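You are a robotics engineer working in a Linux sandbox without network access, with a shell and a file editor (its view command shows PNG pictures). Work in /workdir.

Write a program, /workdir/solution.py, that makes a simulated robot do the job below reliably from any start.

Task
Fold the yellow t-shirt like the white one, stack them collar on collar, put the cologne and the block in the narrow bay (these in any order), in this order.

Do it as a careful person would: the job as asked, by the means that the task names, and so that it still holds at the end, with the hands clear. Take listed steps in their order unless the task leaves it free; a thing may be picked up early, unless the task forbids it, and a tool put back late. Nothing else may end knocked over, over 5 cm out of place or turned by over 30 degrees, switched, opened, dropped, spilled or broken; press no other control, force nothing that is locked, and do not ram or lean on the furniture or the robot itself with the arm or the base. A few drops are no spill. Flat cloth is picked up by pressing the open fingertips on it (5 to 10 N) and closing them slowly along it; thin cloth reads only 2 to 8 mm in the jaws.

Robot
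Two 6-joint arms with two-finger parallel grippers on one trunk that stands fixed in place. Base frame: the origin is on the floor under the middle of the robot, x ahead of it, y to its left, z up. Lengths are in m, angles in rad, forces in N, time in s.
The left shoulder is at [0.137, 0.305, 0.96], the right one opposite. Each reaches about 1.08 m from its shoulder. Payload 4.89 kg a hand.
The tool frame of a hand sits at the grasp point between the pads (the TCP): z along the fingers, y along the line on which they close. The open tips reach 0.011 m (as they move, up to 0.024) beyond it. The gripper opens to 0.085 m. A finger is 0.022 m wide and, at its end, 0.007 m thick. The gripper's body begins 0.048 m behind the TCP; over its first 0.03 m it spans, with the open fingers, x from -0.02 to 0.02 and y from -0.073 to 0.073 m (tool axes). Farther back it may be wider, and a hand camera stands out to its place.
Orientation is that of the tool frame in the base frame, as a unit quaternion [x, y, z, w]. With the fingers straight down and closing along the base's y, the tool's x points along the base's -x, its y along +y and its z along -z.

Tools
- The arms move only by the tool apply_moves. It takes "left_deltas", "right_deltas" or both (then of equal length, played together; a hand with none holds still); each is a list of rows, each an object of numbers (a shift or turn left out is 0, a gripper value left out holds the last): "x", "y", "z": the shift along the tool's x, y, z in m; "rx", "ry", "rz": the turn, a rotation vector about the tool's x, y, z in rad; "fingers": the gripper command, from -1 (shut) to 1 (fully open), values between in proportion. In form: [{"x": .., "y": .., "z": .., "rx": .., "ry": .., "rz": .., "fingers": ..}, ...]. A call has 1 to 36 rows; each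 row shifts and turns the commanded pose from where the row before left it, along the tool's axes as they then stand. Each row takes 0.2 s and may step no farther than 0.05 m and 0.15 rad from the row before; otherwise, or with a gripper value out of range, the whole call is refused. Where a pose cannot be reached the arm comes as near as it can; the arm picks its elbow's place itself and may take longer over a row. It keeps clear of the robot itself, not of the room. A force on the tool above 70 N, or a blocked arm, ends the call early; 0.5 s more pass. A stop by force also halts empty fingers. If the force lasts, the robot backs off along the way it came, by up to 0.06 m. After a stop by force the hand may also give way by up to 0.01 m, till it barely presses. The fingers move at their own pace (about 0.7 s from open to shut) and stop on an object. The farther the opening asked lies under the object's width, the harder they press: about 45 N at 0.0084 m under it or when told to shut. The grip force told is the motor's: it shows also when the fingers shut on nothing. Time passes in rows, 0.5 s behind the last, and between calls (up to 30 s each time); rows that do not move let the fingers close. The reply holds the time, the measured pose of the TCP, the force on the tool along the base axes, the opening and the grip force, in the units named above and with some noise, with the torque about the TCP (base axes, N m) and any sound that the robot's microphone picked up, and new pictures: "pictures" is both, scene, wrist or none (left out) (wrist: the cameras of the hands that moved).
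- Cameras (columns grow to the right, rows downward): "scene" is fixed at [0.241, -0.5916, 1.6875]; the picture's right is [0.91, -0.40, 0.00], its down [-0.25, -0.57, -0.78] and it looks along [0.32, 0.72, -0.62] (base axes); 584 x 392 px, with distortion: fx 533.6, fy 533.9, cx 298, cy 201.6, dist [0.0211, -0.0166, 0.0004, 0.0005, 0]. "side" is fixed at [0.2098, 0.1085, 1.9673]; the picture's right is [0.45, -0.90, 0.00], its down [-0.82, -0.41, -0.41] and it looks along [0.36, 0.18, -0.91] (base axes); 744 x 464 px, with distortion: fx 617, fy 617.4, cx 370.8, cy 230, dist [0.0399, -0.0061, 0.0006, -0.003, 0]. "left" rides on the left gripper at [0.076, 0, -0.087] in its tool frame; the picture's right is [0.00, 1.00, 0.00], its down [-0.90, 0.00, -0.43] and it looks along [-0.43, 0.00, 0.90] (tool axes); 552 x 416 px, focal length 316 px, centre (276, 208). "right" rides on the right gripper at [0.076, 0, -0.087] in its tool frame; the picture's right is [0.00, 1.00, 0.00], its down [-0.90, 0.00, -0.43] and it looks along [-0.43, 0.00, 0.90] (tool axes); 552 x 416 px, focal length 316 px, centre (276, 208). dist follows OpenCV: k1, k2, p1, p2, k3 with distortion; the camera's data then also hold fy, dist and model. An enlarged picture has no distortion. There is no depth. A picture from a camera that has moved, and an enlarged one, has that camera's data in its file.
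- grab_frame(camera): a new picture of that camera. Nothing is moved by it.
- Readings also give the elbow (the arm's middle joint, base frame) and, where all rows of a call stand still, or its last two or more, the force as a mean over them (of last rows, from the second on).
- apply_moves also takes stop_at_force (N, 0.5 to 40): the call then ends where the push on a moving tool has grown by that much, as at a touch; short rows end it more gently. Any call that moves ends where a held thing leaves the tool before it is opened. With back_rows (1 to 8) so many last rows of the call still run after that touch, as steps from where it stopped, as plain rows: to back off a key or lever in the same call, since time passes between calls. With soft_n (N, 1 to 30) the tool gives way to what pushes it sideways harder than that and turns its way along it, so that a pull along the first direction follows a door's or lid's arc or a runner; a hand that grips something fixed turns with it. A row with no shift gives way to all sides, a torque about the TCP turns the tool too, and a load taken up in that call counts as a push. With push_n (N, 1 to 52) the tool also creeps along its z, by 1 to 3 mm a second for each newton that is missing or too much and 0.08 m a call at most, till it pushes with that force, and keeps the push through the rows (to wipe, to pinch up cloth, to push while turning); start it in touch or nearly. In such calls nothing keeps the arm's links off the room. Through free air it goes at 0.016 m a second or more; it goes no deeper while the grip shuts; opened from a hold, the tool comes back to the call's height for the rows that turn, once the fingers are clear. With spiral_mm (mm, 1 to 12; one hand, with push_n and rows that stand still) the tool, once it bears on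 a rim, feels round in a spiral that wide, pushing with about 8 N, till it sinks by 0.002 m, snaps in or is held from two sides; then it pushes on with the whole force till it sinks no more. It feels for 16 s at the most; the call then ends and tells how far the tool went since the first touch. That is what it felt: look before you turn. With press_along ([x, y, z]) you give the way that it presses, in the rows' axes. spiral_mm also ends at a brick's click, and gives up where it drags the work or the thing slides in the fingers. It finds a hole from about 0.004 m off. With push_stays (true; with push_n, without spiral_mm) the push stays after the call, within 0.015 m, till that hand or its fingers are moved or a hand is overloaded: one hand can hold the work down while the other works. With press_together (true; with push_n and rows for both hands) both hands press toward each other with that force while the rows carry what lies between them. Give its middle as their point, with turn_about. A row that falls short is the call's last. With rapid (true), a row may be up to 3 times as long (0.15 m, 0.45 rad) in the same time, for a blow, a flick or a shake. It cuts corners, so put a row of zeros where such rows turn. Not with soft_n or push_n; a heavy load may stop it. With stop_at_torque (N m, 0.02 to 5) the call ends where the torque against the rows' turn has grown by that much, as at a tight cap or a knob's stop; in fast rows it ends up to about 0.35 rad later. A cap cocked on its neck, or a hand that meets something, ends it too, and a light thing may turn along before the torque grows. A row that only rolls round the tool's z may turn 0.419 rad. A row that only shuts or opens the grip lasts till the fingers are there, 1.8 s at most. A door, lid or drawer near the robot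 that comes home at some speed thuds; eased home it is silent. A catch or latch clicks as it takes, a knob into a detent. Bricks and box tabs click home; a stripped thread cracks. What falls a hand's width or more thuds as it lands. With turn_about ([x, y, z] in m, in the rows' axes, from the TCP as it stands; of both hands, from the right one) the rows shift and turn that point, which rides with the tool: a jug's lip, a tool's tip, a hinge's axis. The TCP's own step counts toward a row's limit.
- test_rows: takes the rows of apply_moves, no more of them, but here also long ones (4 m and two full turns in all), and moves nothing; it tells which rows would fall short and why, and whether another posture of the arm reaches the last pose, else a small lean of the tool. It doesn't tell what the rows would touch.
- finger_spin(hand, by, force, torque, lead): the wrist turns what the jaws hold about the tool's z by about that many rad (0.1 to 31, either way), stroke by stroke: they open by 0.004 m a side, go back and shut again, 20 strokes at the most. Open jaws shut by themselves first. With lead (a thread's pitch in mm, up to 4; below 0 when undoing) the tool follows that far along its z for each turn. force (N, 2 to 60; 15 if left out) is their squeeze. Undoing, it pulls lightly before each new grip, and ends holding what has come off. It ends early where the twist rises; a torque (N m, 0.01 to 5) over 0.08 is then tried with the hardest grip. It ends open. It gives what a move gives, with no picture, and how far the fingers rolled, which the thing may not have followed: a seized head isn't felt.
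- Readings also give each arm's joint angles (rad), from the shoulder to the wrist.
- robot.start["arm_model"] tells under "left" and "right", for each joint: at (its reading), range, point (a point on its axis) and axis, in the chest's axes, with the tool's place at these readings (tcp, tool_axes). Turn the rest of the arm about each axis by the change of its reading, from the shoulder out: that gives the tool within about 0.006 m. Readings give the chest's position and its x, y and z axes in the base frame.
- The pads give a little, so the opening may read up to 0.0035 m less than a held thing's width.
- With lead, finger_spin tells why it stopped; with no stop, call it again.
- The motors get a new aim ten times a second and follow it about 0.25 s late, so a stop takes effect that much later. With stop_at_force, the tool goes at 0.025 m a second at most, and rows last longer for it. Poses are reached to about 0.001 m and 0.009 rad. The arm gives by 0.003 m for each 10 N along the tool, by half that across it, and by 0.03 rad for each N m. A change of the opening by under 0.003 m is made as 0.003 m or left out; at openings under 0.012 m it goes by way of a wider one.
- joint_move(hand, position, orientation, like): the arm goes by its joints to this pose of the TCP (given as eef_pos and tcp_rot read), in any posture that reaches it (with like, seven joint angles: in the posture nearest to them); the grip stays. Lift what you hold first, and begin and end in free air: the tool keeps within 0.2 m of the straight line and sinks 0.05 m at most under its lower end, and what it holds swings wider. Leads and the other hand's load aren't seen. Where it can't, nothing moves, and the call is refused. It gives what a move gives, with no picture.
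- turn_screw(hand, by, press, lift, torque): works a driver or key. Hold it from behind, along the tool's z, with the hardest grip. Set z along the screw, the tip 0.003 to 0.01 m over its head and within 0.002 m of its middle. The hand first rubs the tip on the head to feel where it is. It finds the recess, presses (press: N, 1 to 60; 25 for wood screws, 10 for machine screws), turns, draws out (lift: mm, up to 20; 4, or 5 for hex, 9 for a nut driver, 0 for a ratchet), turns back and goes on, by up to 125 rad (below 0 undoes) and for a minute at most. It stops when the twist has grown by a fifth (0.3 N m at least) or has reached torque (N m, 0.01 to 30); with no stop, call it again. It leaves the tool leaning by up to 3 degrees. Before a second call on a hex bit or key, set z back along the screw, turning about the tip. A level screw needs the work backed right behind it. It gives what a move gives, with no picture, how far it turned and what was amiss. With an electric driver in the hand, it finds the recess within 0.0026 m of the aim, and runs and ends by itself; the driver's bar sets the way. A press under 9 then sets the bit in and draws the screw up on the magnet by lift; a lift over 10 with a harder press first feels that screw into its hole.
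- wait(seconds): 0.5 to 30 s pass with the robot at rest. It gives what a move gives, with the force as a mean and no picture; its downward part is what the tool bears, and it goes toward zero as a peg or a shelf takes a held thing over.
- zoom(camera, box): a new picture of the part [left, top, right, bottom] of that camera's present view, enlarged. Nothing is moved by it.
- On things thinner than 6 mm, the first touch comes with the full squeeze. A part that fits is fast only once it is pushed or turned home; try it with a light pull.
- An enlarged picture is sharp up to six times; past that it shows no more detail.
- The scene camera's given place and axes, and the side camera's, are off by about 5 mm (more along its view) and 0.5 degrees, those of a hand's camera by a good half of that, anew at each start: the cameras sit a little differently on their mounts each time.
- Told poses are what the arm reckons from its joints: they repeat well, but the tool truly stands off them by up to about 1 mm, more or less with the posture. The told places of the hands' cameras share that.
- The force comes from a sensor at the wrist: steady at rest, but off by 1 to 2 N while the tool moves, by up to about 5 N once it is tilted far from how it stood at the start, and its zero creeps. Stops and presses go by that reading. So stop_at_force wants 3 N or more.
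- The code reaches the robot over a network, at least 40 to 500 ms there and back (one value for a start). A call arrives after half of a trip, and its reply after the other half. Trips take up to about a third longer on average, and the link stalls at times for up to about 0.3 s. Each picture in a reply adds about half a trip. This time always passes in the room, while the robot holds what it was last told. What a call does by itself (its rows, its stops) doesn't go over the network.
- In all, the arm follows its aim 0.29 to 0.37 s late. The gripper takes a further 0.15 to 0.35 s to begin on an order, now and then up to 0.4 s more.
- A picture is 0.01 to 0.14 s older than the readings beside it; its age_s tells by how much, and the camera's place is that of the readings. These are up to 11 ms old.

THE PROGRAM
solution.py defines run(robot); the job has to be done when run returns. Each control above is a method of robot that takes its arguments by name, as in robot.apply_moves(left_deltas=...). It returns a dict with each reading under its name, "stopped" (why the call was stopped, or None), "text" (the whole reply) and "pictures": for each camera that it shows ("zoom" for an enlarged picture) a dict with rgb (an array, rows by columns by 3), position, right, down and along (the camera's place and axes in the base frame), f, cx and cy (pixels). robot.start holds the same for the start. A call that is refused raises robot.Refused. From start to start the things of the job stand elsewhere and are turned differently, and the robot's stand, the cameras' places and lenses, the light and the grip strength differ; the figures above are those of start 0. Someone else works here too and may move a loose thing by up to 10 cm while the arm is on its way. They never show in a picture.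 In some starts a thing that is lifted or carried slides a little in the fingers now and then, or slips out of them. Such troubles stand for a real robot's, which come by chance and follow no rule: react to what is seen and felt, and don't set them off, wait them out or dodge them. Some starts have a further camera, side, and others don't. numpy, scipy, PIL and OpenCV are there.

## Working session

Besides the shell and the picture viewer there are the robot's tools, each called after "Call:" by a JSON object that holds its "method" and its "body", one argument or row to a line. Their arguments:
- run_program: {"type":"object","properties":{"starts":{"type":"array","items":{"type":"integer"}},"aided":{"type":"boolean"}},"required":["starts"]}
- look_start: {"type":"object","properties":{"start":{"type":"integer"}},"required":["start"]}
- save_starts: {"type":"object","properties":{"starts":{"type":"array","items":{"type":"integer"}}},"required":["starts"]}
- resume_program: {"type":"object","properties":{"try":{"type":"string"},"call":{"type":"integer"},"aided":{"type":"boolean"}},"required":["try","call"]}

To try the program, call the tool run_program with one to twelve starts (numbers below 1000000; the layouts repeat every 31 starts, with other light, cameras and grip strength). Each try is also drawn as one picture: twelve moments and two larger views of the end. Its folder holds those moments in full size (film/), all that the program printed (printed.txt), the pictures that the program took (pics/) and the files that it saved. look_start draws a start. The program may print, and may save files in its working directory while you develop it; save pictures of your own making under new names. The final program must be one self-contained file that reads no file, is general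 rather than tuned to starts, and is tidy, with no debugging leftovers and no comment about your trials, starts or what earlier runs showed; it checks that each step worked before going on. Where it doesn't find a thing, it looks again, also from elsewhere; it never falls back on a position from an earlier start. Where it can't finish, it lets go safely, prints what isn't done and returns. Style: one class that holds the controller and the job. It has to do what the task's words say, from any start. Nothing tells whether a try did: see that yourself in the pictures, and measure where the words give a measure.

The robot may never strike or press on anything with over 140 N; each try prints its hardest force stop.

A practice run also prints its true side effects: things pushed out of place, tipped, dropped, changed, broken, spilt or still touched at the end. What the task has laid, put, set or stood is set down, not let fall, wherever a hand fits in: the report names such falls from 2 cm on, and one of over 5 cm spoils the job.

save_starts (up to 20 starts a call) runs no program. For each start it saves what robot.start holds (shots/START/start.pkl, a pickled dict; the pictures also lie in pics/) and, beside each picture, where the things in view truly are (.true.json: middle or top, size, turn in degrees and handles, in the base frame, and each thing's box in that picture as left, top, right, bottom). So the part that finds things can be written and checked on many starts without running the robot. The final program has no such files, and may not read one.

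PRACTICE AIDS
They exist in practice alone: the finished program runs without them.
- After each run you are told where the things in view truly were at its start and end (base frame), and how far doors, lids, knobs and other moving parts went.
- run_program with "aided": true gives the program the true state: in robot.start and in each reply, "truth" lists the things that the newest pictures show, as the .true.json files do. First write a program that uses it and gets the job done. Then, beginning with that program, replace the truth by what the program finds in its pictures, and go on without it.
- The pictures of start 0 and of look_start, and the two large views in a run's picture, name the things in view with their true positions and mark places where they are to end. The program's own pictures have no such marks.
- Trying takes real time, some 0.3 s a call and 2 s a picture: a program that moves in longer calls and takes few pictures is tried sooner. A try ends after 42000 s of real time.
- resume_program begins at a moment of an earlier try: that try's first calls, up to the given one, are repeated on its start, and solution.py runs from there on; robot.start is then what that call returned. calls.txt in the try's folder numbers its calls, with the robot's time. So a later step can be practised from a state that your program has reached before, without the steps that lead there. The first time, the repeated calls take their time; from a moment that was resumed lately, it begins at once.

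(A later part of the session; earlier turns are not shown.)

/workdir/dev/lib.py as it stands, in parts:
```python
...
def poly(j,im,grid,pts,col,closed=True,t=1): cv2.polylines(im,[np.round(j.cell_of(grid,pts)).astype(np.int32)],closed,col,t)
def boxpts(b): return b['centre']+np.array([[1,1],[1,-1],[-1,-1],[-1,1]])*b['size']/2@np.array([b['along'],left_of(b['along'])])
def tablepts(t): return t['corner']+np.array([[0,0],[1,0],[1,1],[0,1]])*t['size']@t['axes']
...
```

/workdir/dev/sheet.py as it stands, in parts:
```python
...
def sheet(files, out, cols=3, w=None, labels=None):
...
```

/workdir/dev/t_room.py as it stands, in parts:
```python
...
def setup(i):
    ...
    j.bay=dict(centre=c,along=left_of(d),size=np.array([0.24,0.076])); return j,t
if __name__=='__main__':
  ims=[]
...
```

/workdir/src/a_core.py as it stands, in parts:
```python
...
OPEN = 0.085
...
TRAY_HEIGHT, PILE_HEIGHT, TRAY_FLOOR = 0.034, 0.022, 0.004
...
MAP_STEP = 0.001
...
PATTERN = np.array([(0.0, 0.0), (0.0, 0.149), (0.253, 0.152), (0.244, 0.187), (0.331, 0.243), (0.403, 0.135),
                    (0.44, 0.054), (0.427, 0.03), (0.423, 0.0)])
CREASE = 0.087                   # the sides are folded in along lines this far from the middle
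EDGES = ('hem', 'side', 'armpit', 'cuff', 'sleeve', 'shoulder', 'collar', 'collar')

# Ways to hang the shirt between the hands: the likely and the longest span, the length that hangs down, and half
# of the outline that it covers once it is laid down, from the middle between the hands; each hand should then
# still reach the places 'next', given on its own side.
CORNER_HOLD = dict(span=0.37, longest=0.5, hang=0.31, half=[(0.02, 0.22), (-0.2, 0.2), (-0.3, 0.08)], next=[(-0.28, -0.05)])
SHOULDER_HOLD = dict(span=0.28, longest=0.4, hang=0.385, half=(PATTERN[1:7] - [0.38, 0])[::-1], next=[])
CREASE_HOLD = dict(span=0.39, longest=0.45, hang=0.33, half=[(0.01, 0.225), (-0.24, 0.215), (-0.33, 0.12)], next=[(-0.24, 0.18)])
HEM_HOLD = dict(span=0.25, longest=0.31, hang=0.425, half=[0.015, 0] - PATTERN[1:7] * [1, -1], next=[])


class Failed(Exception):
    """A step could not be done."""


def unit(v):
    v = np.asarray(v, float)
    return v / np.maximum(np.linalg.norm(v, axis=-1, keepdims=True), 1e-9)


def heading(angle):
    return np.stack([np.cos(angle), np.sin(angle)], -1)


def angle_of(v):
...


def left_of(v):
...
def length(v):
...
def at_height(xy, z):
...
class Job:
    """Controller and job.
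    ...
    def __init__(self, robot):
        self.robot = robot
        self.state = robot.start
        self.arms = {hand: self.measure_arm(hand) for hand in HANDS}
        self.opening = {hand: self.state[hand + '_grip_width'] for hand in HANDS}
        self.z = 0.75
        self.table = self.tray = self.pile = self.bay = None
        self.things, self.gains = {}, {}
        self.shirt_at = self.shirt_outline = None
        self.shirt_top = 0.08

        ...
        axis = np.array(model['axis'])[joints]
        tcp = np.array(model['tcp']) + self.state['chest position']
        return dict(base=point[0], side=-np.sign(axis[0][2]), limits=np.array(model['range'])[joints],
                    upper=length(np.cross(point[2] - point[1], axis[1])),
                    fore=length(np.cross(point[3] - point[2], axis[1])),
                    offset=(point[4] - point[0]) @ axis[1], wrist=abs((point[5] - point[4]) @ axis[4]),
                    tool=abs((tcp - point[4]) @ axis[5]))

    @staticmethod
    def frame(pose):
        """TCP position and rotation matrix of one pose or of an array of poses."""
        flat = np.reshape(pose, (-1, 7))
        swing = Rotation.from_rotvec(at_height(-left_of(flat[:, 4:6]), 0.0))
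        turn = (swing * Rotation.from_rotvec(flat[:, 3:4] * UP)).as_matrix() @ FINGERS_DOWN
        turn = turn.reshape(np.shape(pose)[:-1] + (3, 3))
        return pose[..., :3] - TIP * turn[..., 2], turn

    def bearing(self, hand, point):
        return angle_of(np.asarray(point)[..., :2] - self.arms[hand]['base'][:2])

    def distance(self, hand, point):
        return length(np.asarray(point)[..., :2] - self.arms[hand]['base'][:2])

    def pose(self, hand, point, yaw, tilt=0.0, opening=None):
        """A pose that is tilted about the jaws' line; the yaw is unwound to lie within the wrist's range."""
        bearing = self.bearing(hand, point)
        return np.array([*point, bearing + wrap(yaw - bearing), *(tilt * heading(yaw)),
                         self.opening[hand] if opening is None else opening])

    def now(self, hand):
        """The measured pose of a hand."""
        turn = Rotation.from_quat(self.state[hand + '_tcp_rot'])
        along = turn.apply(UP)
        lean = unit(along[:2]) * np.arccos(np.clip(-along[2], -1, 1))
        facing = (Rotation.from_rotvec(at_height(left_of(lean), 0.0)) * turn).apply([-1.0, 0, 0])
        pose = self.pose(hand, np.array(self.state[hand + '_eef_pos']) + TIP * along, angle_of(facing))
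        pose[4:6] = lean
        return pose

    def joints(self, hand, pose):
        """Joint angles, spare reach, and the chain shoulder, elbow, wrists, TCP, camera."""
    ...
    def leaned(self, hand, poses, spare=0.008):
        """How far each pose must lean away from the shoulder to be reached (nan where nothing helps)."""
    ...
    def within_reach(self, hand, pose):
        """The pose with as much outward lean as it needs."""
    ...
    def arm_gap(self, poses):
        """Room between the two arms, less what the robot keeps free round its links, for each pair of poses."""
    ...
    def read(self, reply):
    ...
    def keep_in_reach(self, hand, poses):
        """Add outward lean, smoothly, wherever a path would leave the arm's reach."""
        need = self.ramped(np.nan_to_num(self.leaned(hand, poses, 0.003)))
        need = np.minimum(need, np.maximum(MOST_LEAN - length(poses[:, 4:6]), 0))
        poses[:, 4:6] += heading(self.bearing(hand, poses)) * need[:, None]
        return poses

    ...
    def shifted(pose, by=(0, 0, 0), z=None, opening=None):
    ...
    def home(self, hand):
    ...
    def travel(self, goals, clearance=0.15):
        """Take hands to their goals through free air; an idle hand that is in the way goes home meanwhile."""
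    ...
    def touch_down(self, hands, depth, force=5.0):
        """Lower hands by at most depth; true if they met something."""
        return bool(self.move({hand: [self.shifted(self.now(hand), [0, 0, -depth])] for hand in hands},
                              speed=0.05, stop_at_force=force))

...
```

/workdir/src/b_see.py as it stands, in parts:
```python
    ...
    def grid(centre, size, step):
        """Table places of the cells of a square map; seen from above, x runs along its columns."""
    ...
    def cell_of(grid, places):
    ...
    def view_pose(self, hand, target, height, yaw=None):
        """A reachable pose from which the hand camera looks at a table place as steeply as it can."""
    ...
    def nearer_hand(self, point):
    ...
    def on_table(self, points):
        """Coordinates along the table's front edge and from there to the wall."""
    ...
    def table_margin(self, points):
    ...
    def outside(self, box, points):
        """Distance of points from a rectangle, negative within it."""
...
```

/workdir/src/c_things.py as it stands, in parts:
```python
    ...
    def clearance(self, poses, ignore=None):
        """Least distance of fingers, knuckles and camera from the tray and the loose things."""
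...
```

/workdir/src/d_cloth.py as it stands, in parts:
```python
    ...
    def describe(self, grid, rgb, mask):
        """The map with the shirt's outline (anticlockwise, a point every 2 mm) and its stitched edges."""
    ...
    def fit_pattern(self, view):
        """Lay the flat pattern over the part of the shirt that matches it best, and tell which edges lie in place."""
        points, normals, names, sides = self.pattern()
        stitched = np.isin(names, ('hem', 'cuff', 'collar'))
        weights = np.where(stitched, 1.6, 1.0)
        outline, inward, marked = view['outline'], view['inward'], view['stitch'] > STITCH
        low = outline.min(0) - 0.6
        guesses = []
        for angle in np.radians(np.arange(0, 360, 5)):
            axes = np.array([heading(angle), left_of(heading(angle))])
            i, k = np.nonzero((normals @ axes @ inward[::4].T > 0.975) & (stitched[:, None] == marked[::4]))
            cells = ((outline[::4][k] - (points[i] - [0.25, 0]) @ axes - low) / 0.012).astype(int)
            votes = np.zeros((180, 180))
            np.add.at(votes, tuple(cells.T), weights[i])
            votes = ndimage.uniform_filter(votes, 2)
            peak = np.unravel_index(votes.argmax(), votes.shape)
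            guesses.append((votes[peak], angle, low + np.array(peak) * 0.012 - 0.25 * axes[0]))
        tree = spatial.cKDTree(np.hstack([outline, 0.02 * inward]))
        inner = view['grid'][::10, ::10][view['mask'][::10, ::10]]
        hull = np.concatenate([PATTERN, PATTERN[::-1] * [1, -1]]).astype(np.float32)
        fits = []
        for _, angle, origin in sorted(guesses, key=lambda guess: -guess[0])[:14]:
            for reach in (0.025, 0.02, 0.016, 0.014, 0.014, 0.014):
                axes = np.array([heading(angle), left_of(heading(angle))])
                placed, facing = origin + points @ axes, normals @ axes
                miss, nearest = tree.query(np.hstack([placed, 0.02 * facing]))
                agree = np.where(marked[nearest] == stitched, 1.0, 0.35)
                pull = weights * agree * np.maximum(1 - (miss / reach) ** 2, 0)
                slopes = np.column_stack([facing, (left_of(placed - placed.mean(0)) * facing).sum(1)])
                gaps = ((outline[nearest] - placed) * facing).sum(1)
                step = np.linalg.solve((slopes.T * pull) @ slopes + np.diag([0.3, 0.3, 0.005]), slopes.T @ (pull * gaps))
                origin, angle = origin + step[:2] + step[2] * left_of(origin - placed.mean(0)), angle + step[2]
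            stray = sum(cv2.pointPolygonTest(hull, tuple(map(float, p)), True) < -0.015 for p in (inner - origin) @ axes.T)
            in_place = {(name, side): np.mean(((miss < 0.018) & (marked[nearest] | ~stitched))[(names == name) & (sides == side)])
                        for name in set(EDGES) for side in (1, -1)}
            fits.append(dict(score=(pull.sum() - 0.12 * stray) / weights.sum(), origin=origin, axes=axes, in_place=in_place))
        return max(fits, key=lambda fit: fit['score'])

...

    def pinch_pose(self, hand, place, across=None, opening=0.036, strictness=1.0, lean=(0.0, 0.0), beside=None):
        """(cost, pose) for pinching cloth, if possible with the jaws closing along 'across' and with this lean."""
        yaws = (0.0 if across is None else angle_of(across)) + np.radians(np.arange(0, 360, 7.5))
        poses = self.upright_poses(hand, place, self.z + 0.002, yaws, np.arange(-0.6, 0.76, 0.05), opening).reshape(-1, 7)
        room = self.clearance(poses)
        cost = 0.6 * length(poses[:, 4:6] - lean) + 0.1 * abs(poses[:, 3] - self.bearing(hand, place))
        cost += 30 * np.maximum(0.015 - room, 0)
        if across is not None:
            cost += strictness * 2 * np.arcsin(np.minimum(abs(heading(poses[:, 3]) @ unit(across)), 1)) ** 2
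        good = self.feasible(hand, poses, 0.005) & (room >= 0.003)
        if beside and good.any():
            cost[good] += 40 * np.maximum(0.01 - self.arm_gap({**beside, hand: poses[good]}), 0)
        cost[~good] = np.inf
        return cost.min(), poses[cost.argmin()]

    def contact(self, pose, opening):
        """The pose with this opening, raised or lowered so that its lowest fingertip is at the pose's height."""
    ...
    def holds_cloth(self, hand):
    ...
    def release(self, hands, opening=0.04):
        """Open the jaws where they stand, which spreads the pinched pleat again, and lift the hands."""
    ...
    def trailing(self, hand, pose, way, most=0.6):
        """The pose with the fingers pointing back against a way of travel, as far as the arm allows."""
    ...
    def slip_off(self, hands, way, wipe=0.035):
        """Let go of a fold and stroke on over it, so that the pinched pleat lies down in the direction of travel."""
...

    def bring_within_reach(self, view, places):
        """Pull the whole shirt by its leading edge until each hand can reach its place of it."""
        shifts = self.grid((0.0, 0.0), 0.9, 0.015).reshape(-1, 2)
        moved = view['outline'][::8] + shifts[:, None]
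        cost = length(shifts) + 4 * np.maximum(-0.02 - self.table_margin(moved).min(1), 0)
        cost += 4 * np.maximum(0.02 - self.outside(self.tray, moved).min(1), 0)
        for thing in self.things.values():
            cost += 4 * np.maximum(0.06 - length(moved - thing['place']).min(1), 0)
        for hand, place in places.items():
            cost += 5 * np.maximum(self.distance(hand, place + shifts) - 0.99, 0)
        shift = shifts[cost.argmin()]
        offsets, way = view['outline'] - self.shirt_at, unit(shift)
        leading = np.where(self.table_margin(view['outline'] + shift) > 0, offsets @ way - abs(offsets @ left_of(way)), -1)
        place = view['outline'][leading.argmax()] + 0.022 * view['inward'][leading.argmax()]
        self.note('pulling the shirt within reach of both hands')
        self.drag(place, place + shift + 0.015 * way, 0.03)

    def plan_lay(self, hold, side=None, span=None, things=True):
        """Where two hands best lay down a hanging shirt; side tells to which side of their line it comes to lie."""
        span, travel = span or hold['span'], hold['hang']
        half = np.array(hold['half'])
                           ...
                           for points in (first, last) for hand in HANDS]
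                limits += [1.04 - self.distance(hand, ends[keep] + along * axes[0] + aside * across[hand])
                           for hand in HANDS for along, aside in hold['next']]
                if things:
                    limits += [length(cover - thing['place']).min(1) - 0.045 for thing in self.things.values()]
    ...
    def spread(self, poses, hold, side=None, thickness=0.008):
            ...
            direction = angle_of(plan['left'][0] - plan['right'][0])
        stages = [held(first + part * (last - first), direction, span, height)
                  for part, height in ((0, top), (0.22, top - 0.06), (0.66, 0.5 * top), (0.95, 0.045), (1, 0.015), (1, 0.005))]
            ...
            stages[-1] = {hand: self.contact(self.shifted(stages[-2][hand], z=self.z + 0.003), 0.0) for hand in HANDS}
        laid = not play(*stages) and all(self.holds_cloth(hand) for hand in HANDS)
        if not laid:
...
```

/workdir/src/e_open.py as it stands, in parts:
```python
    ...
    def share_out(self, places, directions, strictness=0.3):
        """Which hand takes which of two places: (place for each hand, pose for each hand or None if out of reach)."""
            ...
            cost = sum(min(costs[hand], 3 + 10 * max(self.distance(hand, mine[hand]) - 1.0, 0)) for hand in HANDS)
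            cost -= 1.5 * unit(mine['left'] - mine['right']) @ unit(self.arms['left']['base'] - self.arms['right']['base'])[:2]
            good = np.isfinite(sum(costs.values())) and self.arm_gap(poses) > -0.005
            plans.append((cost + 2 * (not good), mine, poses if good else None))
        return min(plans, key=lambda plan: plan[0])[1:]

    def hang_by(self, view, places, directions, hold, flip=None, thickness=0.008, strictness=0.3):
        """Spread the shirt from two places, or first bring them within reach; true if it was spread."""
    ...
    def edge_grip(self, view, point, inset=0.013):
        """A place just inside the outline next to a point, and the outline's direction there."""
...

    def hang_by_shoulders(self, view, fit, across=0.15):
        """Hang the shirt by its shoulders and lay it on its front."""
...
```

View /workdir/view/a.png

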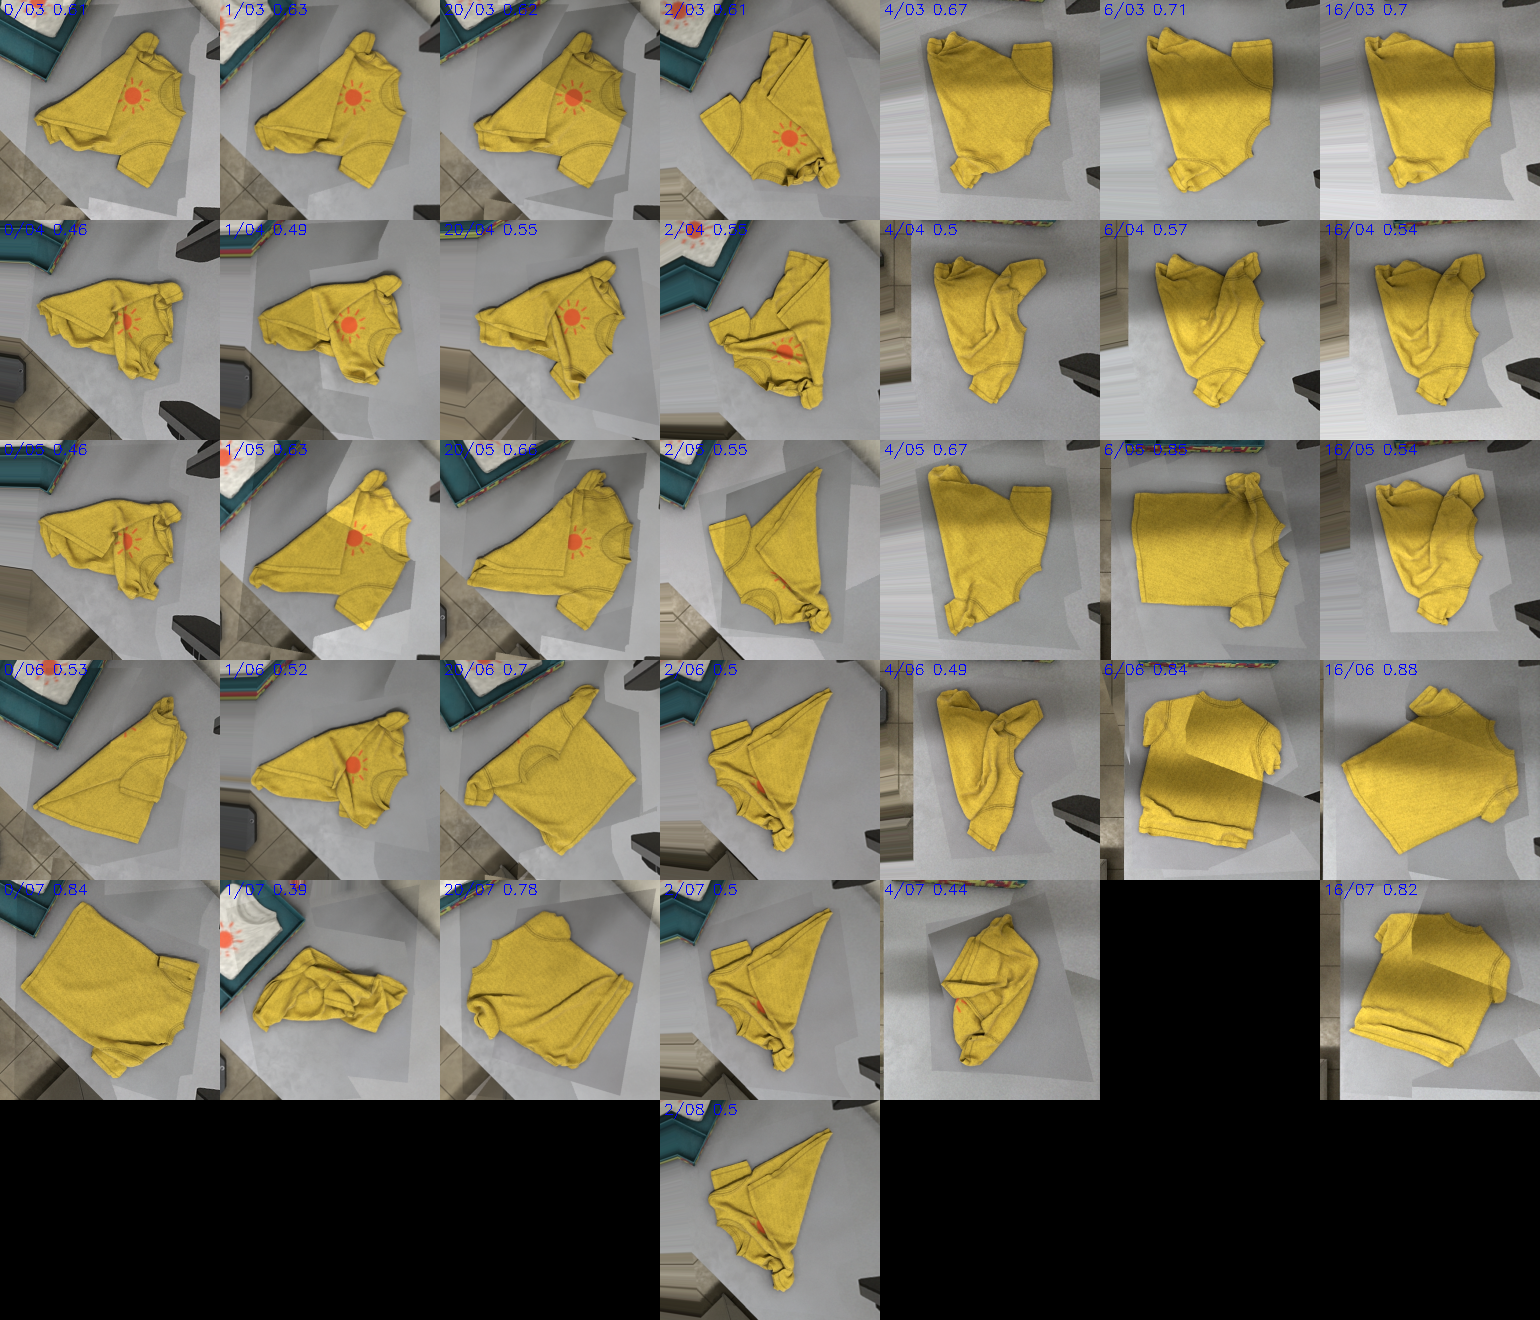

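```bash
cd /workdir; cp -r src src_v14; python - <<'E'
import re
p='src/a_core.py'; s=open(p).read()
a=s.index("CREASE = 0.087"); b=s.index("class Failed")
s=s[:a]+'''EDGES = ('hem', 'side', 'armpit', 'cuff', 'sleeve', 'shoulder', 'collar', 'collar')
CREASE = 0.093                   # the sides are folded under along lines this far from the middle
HALFWAY = 0.21                   # the last fold lies this far from the hem
PLEAT = 0.018                    # a pinch draws this much cloth into the jaws from either side
FOLDED = np.array([(0.0, 0.0), (0.0, CREASE), (0.421, CREASE), *PATTERN[6:]])
FOLDED_EDGES = ('hem', 'crease', 'shoulder', 'collar', 'collar')

# Ways to hang the shirt between the hands: the likely and the longest span, the length that hangs down, and half
# of the outline that it covers once it is laid down, from the middle between the hands. One of the pairs of places
# 'next' should then lie within 'reach' of the hands. 'finish' is the end of the way down: (way left, height).
PLAIN_FINISH = [(0.13, 0.17), (0.02, 0.045), (0.0, 0.015)]
FLAP_FINISH = [(0.165, 0.15), (0.065, 0.052), (0.015, 0.017)]
CORNER_HOLD = dict(span=0.37, longest=0.5, hang=0.31, half=[(0.02, 0.22), (-0.2, 0.2), (-0.3, 0.08)],
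                   next=[[(-0.28, -0.05), (-0.28, 0.05)]], reach=1.04, finish=PLAIN_FINISH)
SHOULDER_HOLD = dict(span=0.28, longest=0.4, hang=0.385, half=(PATTERN[1:7] - [0.38, 0])[::-1],
                     next=[[(0.025, y), (-0.365, y)] for y in (CREASE, -CREASE)], reach=0.98, finish=PLAIN_FINISH)
HEM_HOLD = dict(span=0.23, longest=0.31, hang=0.425, half=[0.015, 0] - PATTERN[1:7] * [1, -1],
                next=[[(0.0, y), (-0.39, y)] for y in (CREASE, -CREASE)], reach=0.98, finish=PLAIN_FINISH)
CREASE_HOLD = dict(span=0.39, longest=0.45, hang=0.32, half=[(PLEAT, 0.225), (-0.23, 0.215), (-0.32, 0.12)],
                   next=[[(-0.19, 0.195), (-0.19, -0.195)]], reach=1.02, finish=FLAP_FINISH)


'''+s[b:]
open(p,'w').write(s)

p='src/d_cloth.py'; s=open(p).read()
a=s.index("    @staticmethod\n    def pattern():"); b=s.index("        stitched = np.isin(names")
s=s[:a]+'''    @staticmethod
    def pattern(folded):
        """Points round the flat shirt, these sides folded under, with inward normals, edge names and sides."""
        rows = []
        for side in (1, -1):
            half, names = (FOLDED, FOLDED_EDGES) if side in folded else (PATTERN, EDGES)
            for name, a, b in zip(names, half * [1, side], half[1:] * [1, side]):
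                count = int(round(length(b - a) / 0.008))
                rows += [(a + (b - a) * (i + 0.5) / count, -side * left_of(unit(b - a)), name, side) for i in range(count)]
        return [np.array(column) for column in zip(*rows)]

    def fit_pattern(self, view, folded=()):
        """Lay the flat pattern over the part of the shirt that matches it best, and tell which edges lie in place."""
        points, normals, names, sides = self.pattern(folded)
'''+s[b:]
s=s.replace("hull = np.concatenate([PATTERN, PATTERN[::-1] * [1, -1]]).astype(np.float32)","hull = np.concatenate([points[sides == 1], points[sides == -1][::-1]]).astype(np.float32)")
s=s.replace("for name in set(EDGES) for side in (1, -1)}","for name, side in set(zip(names, sides))}")
s=s.replace('''                limits += [1.04 - self.distance(hand, ends[keep] + along * axes[0] + aside * across[hand])
                           for hand in HANDS for along, aside in hold['next']]
''','''                limits.append(hold['reach'] - np.min([self.pair_reach(*(ends[keep] + place @ axes for place in pair))
                                                      for pair in np.array(hold['next'])], 0))
                if hold is CREASE_HOLD:
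                    limits.append(0.95 - self.distance(self.stacking_hand(), ends[keep] - (CREASE - PLEAT) * axes[0]))
''')
s=s.replace('''    def plan_lay(self''','''    def pair_reach(self, one, other):
        """How far the arms must reach to take one of two places each without crossing."""
        baseline = unit(self.arms['left']['base'] - self.arms['right']['base'])[:2]
        return np.min([np.maximum(self.distance('left', a), self.distance('right', b))
                       + np.maximum(0.2 - unit(a - b) @ baseline, 0) * length(a - b) for a, b in ((one, other), (other, one))], 0)

    def stacking_hand(self):
        return self.nearer_hand(self.pile['centre'] + 0.115 * self.pile['along'])

    def plan_lay(self''')
a=s.index("        stages = [held(first + part"); b=s.index("        laid = not play")
s=s[:a]+'''        way = length(last - first)
        stages = [held(last - left * plan['along'], direction, span, height)
                  for left, height in [(way, top), (0.78 * way, top - 0.07), *hold['finish']]]
        ends = held(last, direction, span, 0.003)
        if hold is CREASE_HOLD:
            stages.append({hand: self.trailing(hand, self.shifted(ends[hand], z=self.z + 0.01), plan['along']) for hand in HANDS})
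        else:
            stages.append({hand: self.contact(ends[hand], 0.0) for hand in HANDS})
'''+s[b:]
open(p,'w').write(s)

p='src/e_open.py'; s=open(p).read()
s=s.replace('''            cost -= 1.5 * unit(mine['left'] - mine['right']) @ unit(self.arms['left']['base'] - self.arms['right']['base'])[:2]
            good = np.isfinite(sum(costs.values())) and self.arm_gap(poses) > -0.005
            plans.append((cost + 2 * (not good), mine, poses if good else None))''','''            uncrossed = unit(mine['left'] - mine['right']) @ unit(self.arms['left']['base'] - self.arms['right']['base'])[:2]
            cost -= 1.5 * uncrossed - 100 * (uncrossed < -0.3)
            good = np.isfinite(sum(costs.values())) and self.arm_gap(poses) > -0.005
            plans.append((cost + 2 * (not good), mine, poses if good else None))''')
a=s.index("    def hang_by_shoulders")
s=s[:a]+'''    def hang_by_shoulders(self, view, fit, across=0.15, flip=False):
        """Hang the shirt by its shoulders and lay it down."""
        along = np.interp(across, PATTERN[6:3:-1, 1], PATTERN[6:3:-1, 0])
        grips = [self.edge_grip(view, fit['origin'] + np.array([along, side * across]) @ fit['axes']) for side in (1, -1)]
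        self.note('hanging the shirt by its shoulders')
        hold = dict(SHOULDER_HOLD, span=2 * across - 0.02, hang=along - 0.005, half=(PATTERN[1:7] - [along - 0.012, 0])[::-1])
        return self.hang_by(view, *zip(*grips), hold, flip)

    def hang_by_hem(self, view, fit, flip, across=0.127):
        """Hang the shirt by its hem, which lets the shoulders fall open, and lay it down."""
        grips = [self.edge_grip(view, fit['origin'] + side * across * fit['axes'][1]) for side in (1, -1)]
        self.note('hanging the shirt by its hem')
        return self.hang_by(view, *zip(*grips), HEM_HOLD, flip)
'''
open(p,'w').write(s)
E
cat > src/f_fold.py <<'E'

    # ---------------------------------------------------------------- folding

    @staticmethod
    def in_shirt(fit, points):
        """Coordinates from the hem to the collar and across."""
        return (points - fit['origin']) @ fit['axes'].T

    def crease_grips(self, view, fit, across):
        """Places just inside the hem and the shoulder on the line at this distance from the shirt's middle."""
        inside = self.in_shirt(fit, view['outline'])
        along = inside[abs(inside[:, 1] - across) < 0.004, 0]
        if len(along) < 2 or np.ptp(along) < 0.33:
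            raise Failed('the shirt does not lie flat along a fold line')
        return fit['origin'] + np.array([(along.min() + 0.014, across), (along.max() - 0.016, across)]) @ fit['axes']

    def fold_first_side(self, view, fit):
        """Hang the shirt by a fold line and lay it down so that this side ends underneath; the side, or None."""
        options = []
        for side in (1, -1):
            places = self.crease_grips(view, fit, side * CREASE)
            options.append((self.pair_reach(*places), side, places))
        _, side, places = min(options)
        self.note('folding the first side')
        return side if self.hang_by(view, places, [fit['axes'][1]] * 2, CREASE_HOLD, False, strictness=1.0) else None

    def fold_second_side(self, view, fit, side):
        """Raise the other fold line until its side hangs free, and lay it down again with that side underneath."""
        inside = self.in_shirt(fit, view['outline'])
        first = -np.median(side * inside[(abs(inside[:, 0] - 0.21) < 0.17) & (side * inside[:, 1] < 0), 1])
        across = CREASE - 0.5 * (first - CREASE)
        mine, poses = self.share_out(self.crease_grips(view, fit, side * across), [fit['axes'][1]] * 2, 1.0)
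        if poses is None:
            self.bring_within_reach(view, mine)
            return False
        self.note('folding the second side')
        if not self.pinch(poses):
            self.release(HANDS)
            return False
        way, width = side * fit['axes'][1], first + across - PLEAT
        raising = [(-0.01, 0.04), (0.04, 0.11), (0.1, 0.15), (width - 0.005, 0.158)]
        paths = {}
        for hand in HANDS:
            shut = self.shifted(poses[hand], -PLEAT * way, opening=0.0)
            paths[hand] = [self.within_reach(hand, self.shifted(shut, -left * way, self.z + height))
                           for left, height in raising + [(0.14, 0.125)] + FLAP_FINISH[1:]]
            paths[hand].append(self.trailing(hand, self.shifted(shut, z=self.z + 0.01), way))
        held = not self.move(paths, speed=0.15) and all(self.holds_cloth(hand) for hand in HANDS)
        self.slip_off(HANDS, way)
        return held

    def plan_stack(self, place, along, goal):
        """(hand, pinch, set-down pose) for carrying the shirt, which lies along a direction, by a place to the goal."""
        turn, plans = angle_of(self.pile['along']) - angle_of(along), []
        for hand in HANDS:
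            for facing in (1, -1):
                cost, grip = self.pinch_pose(hand, place, along, strictness=3.0, facing=facing * left_of(along))
                down = self.pose(hand, at_height(goal, self.z + PILE_HEIGHT + 0.02), grip[3] + turn, opening=0.0)
                top = self.shifted(down, [*(0.21 * self.pile['along']), 0.21])
                leans = self.leaned(hand, np.array([down, top]))
                cost += np.nan_to_num(leans, nan=5).sum() * 0.5 + 0.1 * abs(down[3] - self.bearing(hand, down))
                plans.append((cost, hand, grip, down))
        cost, *plan = min(plans, key=lambda plan: plan[0])
        return plan if cost < 2.4 else None

    def stack(self, view, fit, along=HALFWAY):
        """Lift the shirt by its middle, so that it folds in two, and lay it on the white one, collar on collar."""
        inside = self.in_shirt(fit, view['outline'])
        across = inside[abs(inside[:, 0] - along) < 0.03, 1]
        place = fit['origin'] + np.array([along, (across.min() + across.max()) / 2]) @ fit['axes']
        way = -self.pile['along']
        plan = self.plan_stack(place, fit['axes'][0], self.pile['centre'] + (self.pile['size'][0] / 2 - PLEAT) * way)
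        if plan is None:
            self.bring_within_reach(view, {self.stacking_hand(): place}, 0.9)
            return False
        hand, grip, down = plan
        self.note('folding the shirt in two and laying it on the white one')
        if not self.pinch({hand: grip}, 0.016):
            self.release([hand])
            return False
        shut, level = self.shifted(grip, opening=0.0), self.z + PILE_HEIGHT
        path = [self.shifted(shut, z=self.z + 0.29)]
        path += [self.shifted(down, -left * way, level + height) for left, height in
                 ((0.23, 0.265), (0.23, 0.225), (0.2, 0.2), (0.03, 0.04))]
        path = [self.within_reach(hand, pose) for pose in path] + [self.trailing(hand, down, way)]
        held = not self.move({hand: path}, speed=0.15) and self.holds_cloth(hand)
        self.slip_off([hand], way, 0.02)
        self.shirt_at = self.pile['centre']
        return held
E
python - <<'E'
p='/workdir/src/d_cloth.py'; s=open(p).read()
s=s.replace("lean=(0.0, 0.0), beside=None):","facing=None, beside=None):").replace("if possible with the jaws closing along 'across' and with this lean.","if possible with the jaws closing along 'across'.").replace("length(poses[:, 4:6] - lean)","length(poses[:, 4:6])")
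s=s.replace("        if beside and good.any():","        if facing is not None:\n            good &= heading(poses[:, 3]) @ facing > 0\n        if beside and good.any():")
s=s.replace("def bring_within_reach(self, view, places):","def bring_within_reach(self, view, places, reach=0.99):").replace("place + shifts) - 0.99, 0)","place + shifts) - reach, 0)")
open(p,'w').write(s)
E
cat > dev/kinsim.py <<'E'
# kinematic stand-in: no cloth; the shirt's frame follows from the hands
from t_room import *
class KR:
    class Refused(Exception): pass
    def __init__(s,j): s.j=j
    def apply_moves(s,**a):
        j=s.j; st=dict(j.state); st['stopped']=None; st['text']=''
        n=len(next(v for k,v in a.items() if k.endswith('_deltas')))
        for i in range(n):
            for h in HANDS:
                if h+'_deltas' not in a: continue
                r=a[h+'_deltas'][i]; R=Rotation.from_quat(st[h+'_tcp_rot'])
                st[h+'_eef_pos']=np.array(st[h+'_eef_pos'])+R.apply([r.get(k,0) for k in 'xyz'])
                st[h+'_tcp_rot']=(R*Rotation.from_rotvec([r.get(k,0) for k in('rx','ry','rz')])).as_quat()
                if 'fingers' in r: st[h+'_grip_width']=max((r['fingers']+1)/2*OPEN,0.004)
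            j.state=st; P={h:j.now(h) for h in HANDS}
            for h in HANDS:
                ang,left,ch=j.joints(h,P[h]); L=j.arms[h]['limits']
                j.worst['reach']=min(j.worst.get('reach',1),left); j.worst['lim']=min(j.worst.get('lim',1),(ang-L[:,0]).min(),(L[:,1]-ang).min())
                j.worst['wall']=min(j.worst.get('wall',1),j.table['size'][1]-j.on_table(ch[:,:2])[:,1].max()); j.worst['cam']=min(j.worst.get('cam',1),ch[7,2]-j.z)
                j.worst['lean']=max(j.worst.get('lean',0),length(P[h][4:6])); j.worst['clr']=min(j.worst.get('clr',1),j.clearance(P[h]) if j.now(h)[2]<j.z+0.1 and j.outside(j.tray,P[h][:2])>0 else 1)
            j.worst['gap']=min(j.worst.get('gap',1),j.arm_gap(P)); st['clock']+=0.2
        return st
class KJ(Job):
    def note(s,t): s.log.append(t)
    def touch_down(s,hands,depth,force=5):
        s.move({h:[s.shifted(s.now(h),[0,0,-0.008])] for h in hands}); return True
    def move(s,paths,**k):
        if k.get('stop_at_force')==3.5:
            d=s.now('left')[:2]-s.now('right')[:2]; e=(s.want+0.012-length(d))/2*unit(d)
            paths={'left':[s.shifted(s.now('left'),e)],'right':[s.shifted(s.now('right'),-e)]}
        return Job.move(s,paths,**k)
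    def pinch(s,poses,*a):
        s.pinched=poses; return Job.pinch(s,poses,*a)
    def plan_lay(s,hold,*a,**k):
        s.plan=Job.plan_lay(s,hold,*a,**k); s.want=hold['span']; return s.plan
    def drag(s,place,goal,*a): s.dragged=goal-place
    def synth(s,origin,a0,folded=()):
        A=np.array([a0,left_of(a0)]); P=np.concatenate([(FOLDED if 1 in folded else PATTERN),(FOLDED if -1 in folded else PATTERN)[::-1]*[1,-1]])@A+origin
        g=s.grid(P.mean(0),0.9,MAP_STEP); m=np.zeros(g.shape[:2],np.uint8); cv2.fillPoly(m,[np.round(s.cell_of(g,P)).astype(np.int32)],1)
        v=s.describe(g,np.zeros(g.shape[:2]+(3,),np.float32),m>0); s.shirt_at=g[m>0].mean(0); s.shirt_outline=v['outline'][::4]
        s.drawn.append(P); return v,dict(origin=origin,axes=A)
    def mid(s): return (s.plan['left'][1]+s.plan['right'][1])/2
def make(i):
    j,t=setup(i); j.__class__=KJ; j.robot=KR(j); j.worst={}; j.log=[]; j.drawn=[]; j.dragged=None; j.travel({h:j.home(h) for h in HANDS}); return j,t
def kind(j):
    a=np.degrees(angle_of(j.table['axes'][0])); return 'A' if j.nearer_hand(j.table['corner']+j.table['size']/2@j.table['axes'])=='left' else ('C' if abs(abs(a)-90)<20 else 'B')
def rep(j,name,axis=None):
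    w=j.worst; bad=''.join(' %s=%.3f'%(k,w[k]) for k,l in(('reach',-0.001),('lim',0.03),('wall',0.06),('cam',0.035),('gap',-0.005),('clr',0.0)) if k in w and w[k]<l)
    sk='' if axis is None else ' skew '+'/'.join('%.0f'%np.degrees(np.arcsin(min(1,abs(heading(p[3])@axis)))) for p in j.pinched.values())
    j.worst={}; return '%s%s%s'%(name,sk,bad)
def chain(i,hem):
    j,t=make(i); K=kind(j); out=[]
    for side in ((-1,) if K=='A' else (1,) if K=='C' else (1,-1)):
        p=j.plan_lay(SHOULDER_HOLD,side); out.append('S2%+d %.0f'%(side,1000*p['slack'])); v,F=j.synth(j.mid()-0.38*p['along'],p['along'])
        if hem is not None:
            ok=j.hang_by_hem(v,F,hem); out.append(rep(j,'H %s'%('%.0f'%(1000*j.plan['slack']) if ok else 'DRAG')))
            if not ok: continue
            v,F=j.synth(j.mid()+0.015*j.plan['along'],-j.plan['along'])
        sd=j.fold_first_side(v,F)
        if sd is None: out.append('S3 DRAG %s'%j.dragged); continue
        out.append(rep(j,'S3 %.0f'%(1000*j.plan['slack']),F['axes'][1]))
        a1=sd*j.plan['along']; a0=-left_of(a1); v,F=j.synth(j.mid()-(CREASE-PLEAT)*j.plan['along']-0.21*a0,a0,(sd,))
        if not j.fold_second_side(v,F,-sd): out.append('S4 DRAG %s'%j.dragged); continue
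        out.append(rep(j,'S4',a1)); v,F=j.synth(F['origin'],a0,(1,-1))
        if not j.stack(v,F): out.append('S5 DRAG %s'%j.dragged); continue
        out.append(rep(j,'S5 '+list(j.pinched)[0][0],a0))
    print(i,K,' | '.join(out),flush=True)
    g=j.grid([0.75,0.1],1.6,0.004); im=np.full(g.shape[:2]+(3,),30,np.uint8)
    im[(j.distance('left',g)<1.05)&(j.distance('right',g)<1.05)&(j.table_margin(g)>0)]=(70,70,70)
    poly(j,im,g,tablepts(j.table),(200,200,200)); poly(j,im,g,boxpts(j.tray),(200,200,0))
    for P,c in zip(j.drawn[::-1],[(255,255,255),(0,255,0),(0,255,255),(255,0,255)]): poly(j,im,g,P,c)
    return im[:,50:350]
if __name__=='__main__':
    hem={'n':None,'f':True,'s':False}[sys.argv[1]]; I=list(map(int,sys.argv[2:]))
    sheet([chain(i,hem) for i in I],'/workdir/view/a.png',5,labels=[str(i) for i in I])
E
cd dev; time python kinsim.py f 0 1 3 5 20 2 9 11 12 4; time python kinsim.py n 0 1 2 9 12 4 6 16 19 29
```

```text
0 A S2-1 41 | H 21 | S3 75 skew 8/23 cam=0.020 gap=-0.010 | S4 skew 0/0 gap=-0.010 | S5 l skew 0
1 A S2-1 37 | H 13 | S3 68 skew 0/22 cam=0.018 gap=-0.023 | S4 skew 0/0 gap=-0.023 | S5 l skew 0
3 A S2-1 44 | H 20 | S3 72 skew 0/23 cam=0.025 gap=-0.012 | S4 skew 0/0 gap=-0.009 | S5 l skew 0
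5 A S2-1 19 | H -3 | S3 72 skew 0/30 gap=-0.041 | S4 skew 0/0 gap=-0.037 | S5 l skew 0
20 A S2-1 44 | H 20 | S3 79 skew 0/23 gap=-0.034 | S4 skew 0/0 gap=-0.031 | S5 l skew 0
2 B S2+1 -4 | H 1 | S3 -32 skew 0/0 reach=-0.088 lim=-0.035 wall=-0.012 clr=-0.011 | S4 skew 45/0 | S5 r skew 0 gap=-0.063 | S2-1 2 | H -3 | S3 -32 skew 15/0 reach=-0.088 lim=-0.035 wall=-0.009 clr=-0.009 | S4 skew 45/0 | S5 r skew 0 gap=-0.062
9 B S2+1 2 | H 16 | S3 -11 skew 0/0 reach=-0.075 lim=-0.035 wall=-0.002 | S4 skew 30/0 | S5 r skew 0 gap=-0.026 | S2-1 16 | H 3 wall=0.042 | S3 -11 skew 23/0 reach=-0.075 lim=-0.035 wall=-0.002 | S4 skew 30/0 | S5 l skew 0 gap=-0.089
11 B S2+1 -29 | H -37 clr=-0.008 | S3 -47 skew 60/0 reach=-0.036 lim=-0.035 | S4 skew 30/0 | S5 r skew 0 gap=-0.061 | S2-1 -38 | H DRAG
12 B S2+1 29 | H 18 | S3 3 skew 0/0 reach=-0.014 lim=-0.035 wall=0.034 clr=-0.001 | S4 skew 23/0 | S5 r skew 0 gap=-0.034 | S2-1 18 | H 26 wall=0.033 | S3 3 skew 8/0 reach=-0.023 lim=-0.035 wall=0.035 | S4 skew 23/0 | S5 l skew 0 gap=-0.017
4 C S2+1 15 | H 17 | S3 14 skew 7/0 | S4 skew 0/0 | S5 r skew 0 gap=-0.090
0 A S2-1 41 | S3 75 skew 0/15 gap=-0.012 | S4 skew 0/0 gap=-0.008 | S5 l skew 0
1 A S2-1 37 | S3 68 skew 0/15 cam=0.018 gap=-0.023 | S4 skew 0/0 gap=-0.023 | S5 l skew 0
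2 B S2+1 -4 | S3 -32 skew 7/0 reach=-0.088 lim=-0.035 wall=-0.009 clr=-0.010 | S4 skew 45/0 | S5 r skew 0 gap=-0.062 | S2-1 2 | S3 -32 skew 0/0 reach=-0.088 lim=-0.035 wall=-0.012 clr=-0.011 | S4 skew 45/0 | S5 r skew 0 gap=-0.063
9 B S2+1 2 | S3 -11 skew 22/0 reach=-0.075 lim=-0.035 wall=-0.002 | S4 skew 30/0 | S5 l skew 0 gap=-0.089 | S2-1 16 | S3 -11 skew 0/0 reach=-0.075 lim=-0.035 wall=-0.002 gap=-0.065 | S4 skew 30/0 | S5 r skew 0 gap=-0.026
12 B S2+1 29 | S3 3 skew 8/0 reach=-0.023 lim=-0.035 wall=0.035 | S4 skew 23/0 | S5 l skew 0 gap=-0.017 | S2-1 18 | S3 3 skew 0/0 reach=-0.014 lim=-0.035 wall=0.034 clr=-0.001 | S4 skew 23/0 | S5 r skew 0 gap=-0.034
4 C S2+1 15 | S3 14 skew 0/0 | S4 skew 0/0 | S5 l skew 0
6 C S2+1 17 | S3 23 skew 0/0 | S4 skew 0/0 | S5 l skew 0
16 C S2+1 17 | S3 15 skew 0/0 | S4 skew 0/0 | S5 l skew 0
19 C S2+1 0 | S3 -12 skew 0/0 | S4 skew 7/0 | S5 r skew 0 lim=-0.035 gap=-0.095
29 C S2+1 11 | S3 -1 skew 23/0 | S4 skew 7/0 | S5 l skew 0
real	0m57.078s
user	0m52.338s
sys	0m4.394s

real	0m40.681s
user	0m37.224s
sys	0m3.316s
```

View /workdir/view/a.png

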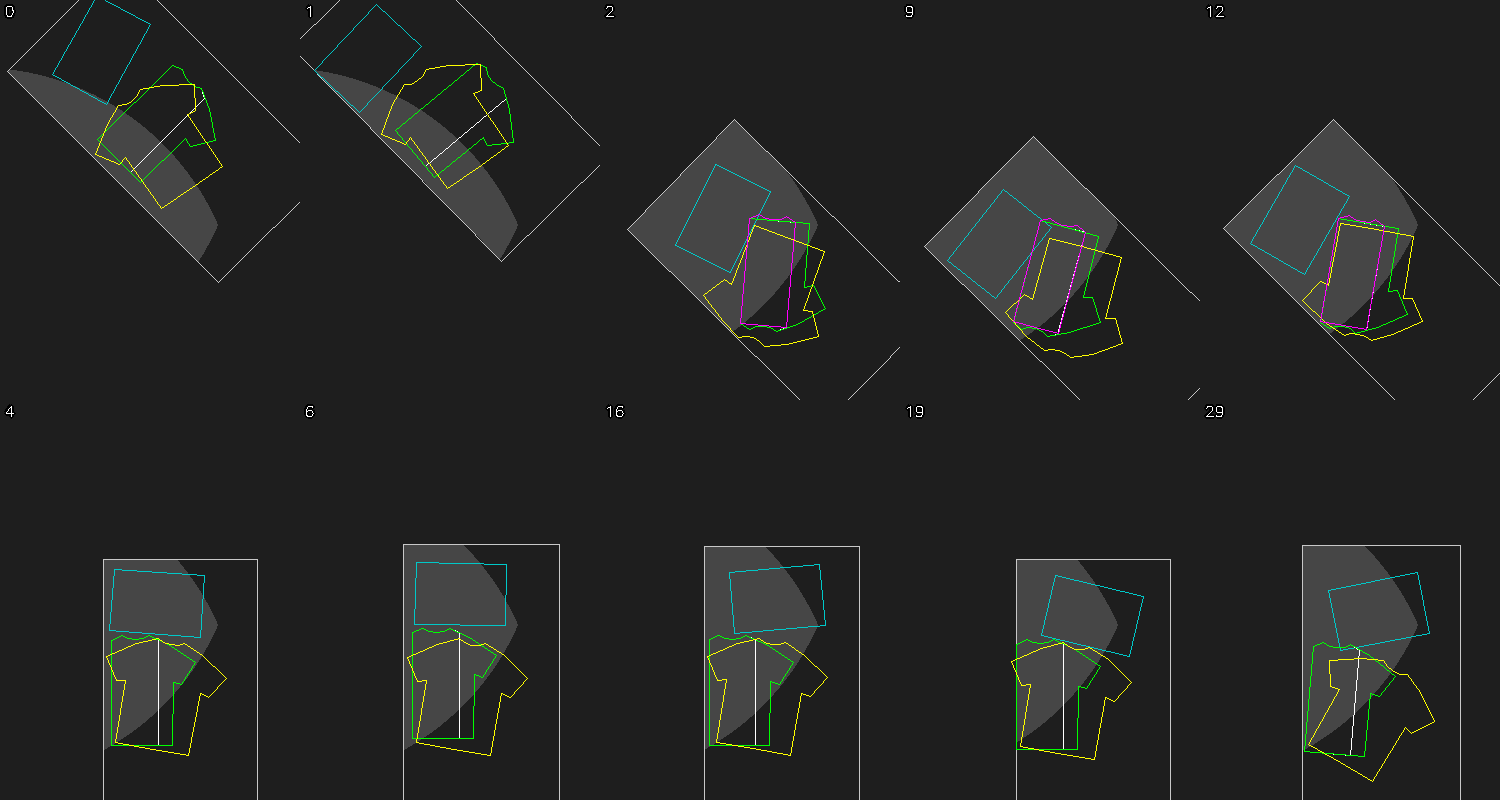

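```bash
cd /workdir/dev; python - <<'E'
s=open('kinsim.py').read()
s=s.replace("        s.drawn.append(P);","        w=s.worst; s.worst={}; h=s.nearer_hand(s.shirt_at); s.travel({k:s.view_pose(k,s.shirt_at,0.52) if k==h else s.home(k) for k in HANDS},0.1)\n        s.drawn.append(P);")
s=s.replace("            j.worst['gap']=","            if VERB: print('   ',' '.join('%s %s'%(h[0],np.r_[P[h][:2],P[h][2]-j.z,P[h][3:6]].round(2)) for h in HANDS),'gap %.3f cam %.3f %.3f'%(j.arm_gap(P),*(j.joints(h,P[h])[2][7,2]-j.z for h in HANDS)),j.log[-1:]) if j.arm_gap(P)<-0.005 or min(j.joints(h,P[h])[2][7,2]-j.z for h in HANDS)<0.035 else 0\n            j.worst['gap']=")
s=s.replace("class KR:","import os; VERB=os.environ.get('V')\nclass KR:")
open('kinsim.py','w').write(s)
E
V=1 python kinsim.py n 1 5 19 | cut -c1-200
```

```text
    l [ 0.85  0.62  0.02 -2.44  0.72 -0.38] r [0.56 0.37 0.02 0.44 0.83 0.25] gap 0.001 cam 0.120 0.031 ['the shirt hangs 0.39 m wide']
    l [ 0.84  0.64  0.02 -2.44  0.77 -0.36] r [0.54 0.39 0.02 0.44 0.86 0.3 ] gap -0.005 cam 0.120 0.024 ['the shirt hangs 0.39 m wide']
    l [ 0.83  0.65  0.02 -2.44  0.82 -0.34] r [0.53 0.4  0.02 0.44 0.89 0.36] gap -0.011 cam 0.120 0.018 ['the shirt hangs 0.39 m wide']
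    l [ 0.83  0.65  0.04 -2.44  0.82 -0.34] r [0.53 0.4  0.04 0.44 0.92 0.41] gap -0.014 cam 0.140 0.032 ['the shirt hangs 0.39 m wide']
    l [ 0.83  0.65  0.07 -2.44  0.82 -0.34] r [0.53 0.4  0.07 0.44 0.95 0.46] gap -0.020 cam 0.170 0.055 ['the shirt hangs 0.39 m wide']
    l [ 0.83  0.65  0.1  -2.44  0.82 -0.34] r [0.53 0.4  0.1  0.44 0.98 0.51] gap -0.023 cam 0.200 0.078 ['the shirt hangs 0.39 m wide']
    l [ 0.83  0.65  0.1  -2.44  0.82 -0.34] r [0.53 0.4  0.1  0.44 1.   0.55] gap -0.020 cam 0.200 0.074 ['the shirt hangs 0.39 m wide']
1 A S2-1 37 | S3 68 skew 0/15 cam=0.018 gap=-0.023 | S4 skew 0/0 gap=-0.020 | S5 l skew 0
    l [ 0.83  0.69  0.02 -2.36  0.71 -0.33] r [0.56 0.41 0.02 0.52 0.78 0.17] gap -0.011 cam 0.113 0.043 ['the shirt hangs 0.39 m wide']
    l [ 0.83  0.69  0.02 -2.36  0.71 -0.33] r [0.56 0.41 0.02 0.52 0.78 0.17] gap -0.010 cam 0.120 0.044 ['the shirt hangs 0.39 m wide']
    l [ 0.83  0.69  0.02 -2.36  0.71 -0.33] r [0.56 0.41 0.02 0.52 0.8  0.2 ] gap -0.009 cam 0.120 0.040 ['the shirt hangs 0.39 m wide']
    l [ 0.83  0.69  0.02 -2.36  0.75 -0.31] r [0.56 0.41 0.02 0.52 0.83 0.25] gap -0.007 cam 0.120 0.034 ['the shirt hangs 0.39 m wide']
    l [ 0.82  0.7   0.02 -2.36  0.8  -0.29] r [0.55 0.42 0.02 0.52 0.86 0.31] gap -0.015 cam 0.120 0.027 ['the shirt hangs 0.39 m wide']
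    l [ 0.81  0.71  0.02 -2.36  0.85 -0.27] r [0.53 0.44 0.02 0.52 0.88 0.36] gap -0.019 cam 0.120 0.021 ['the shirt hangs 0.39 m wide']
    l [ 0.81  0.71  0.04 -2.36  0.85 -0.27] r [0.53 0.44 0.04 0.52 0.91 0.41] gap -0.024 cam 0.140 0.034 ['the shirt hangs 0.39 m wide']
    l [ 0.81  0.71  0.07 -2.36  0.85 -0.27] r [0.53 0.44 0.07 0.52 0.94 0.47] gap -0.031 cam 0.170 0.058 ['the shirt hangs 0.39 m wide']
    l [ 0.81  0.71  0.1  -2.36  0.85 -0.27] r [0.53 0.44 0.1  0.52 0.97 0.52] gap -0.036 cam 0.200 0.081 ['the shirt hangs 0.39 m wide']
    l [ 0.81  0.71  0.1  -2.36  0.85 -0.27] r [0.53 0.44 0.1  0.52 1.01 0.59] gap -0.030 cam 0.200 0.072 ['the shirt hangs 0.39 m wide']
    l [ 0.81  0.7   0.12 -2.23  0.8  -0.26] r [0.53 0.39 0.11 0.5  0.99 0.61] gap -0.015 cam 0.211 0.082 ['the shirt hangs 0.39 m wide']
5 A S2-1 19 | S3 72 skew 0/15 cam=0.021 gap=-0.036 | S4 skew 0/0 gap=-0.030 | S5 l skew 0
19 C S2+1 0 | S3 -12 skew 0/0 | S4 skew 7/0 | S5 r skew 0 lim=-0.035
```

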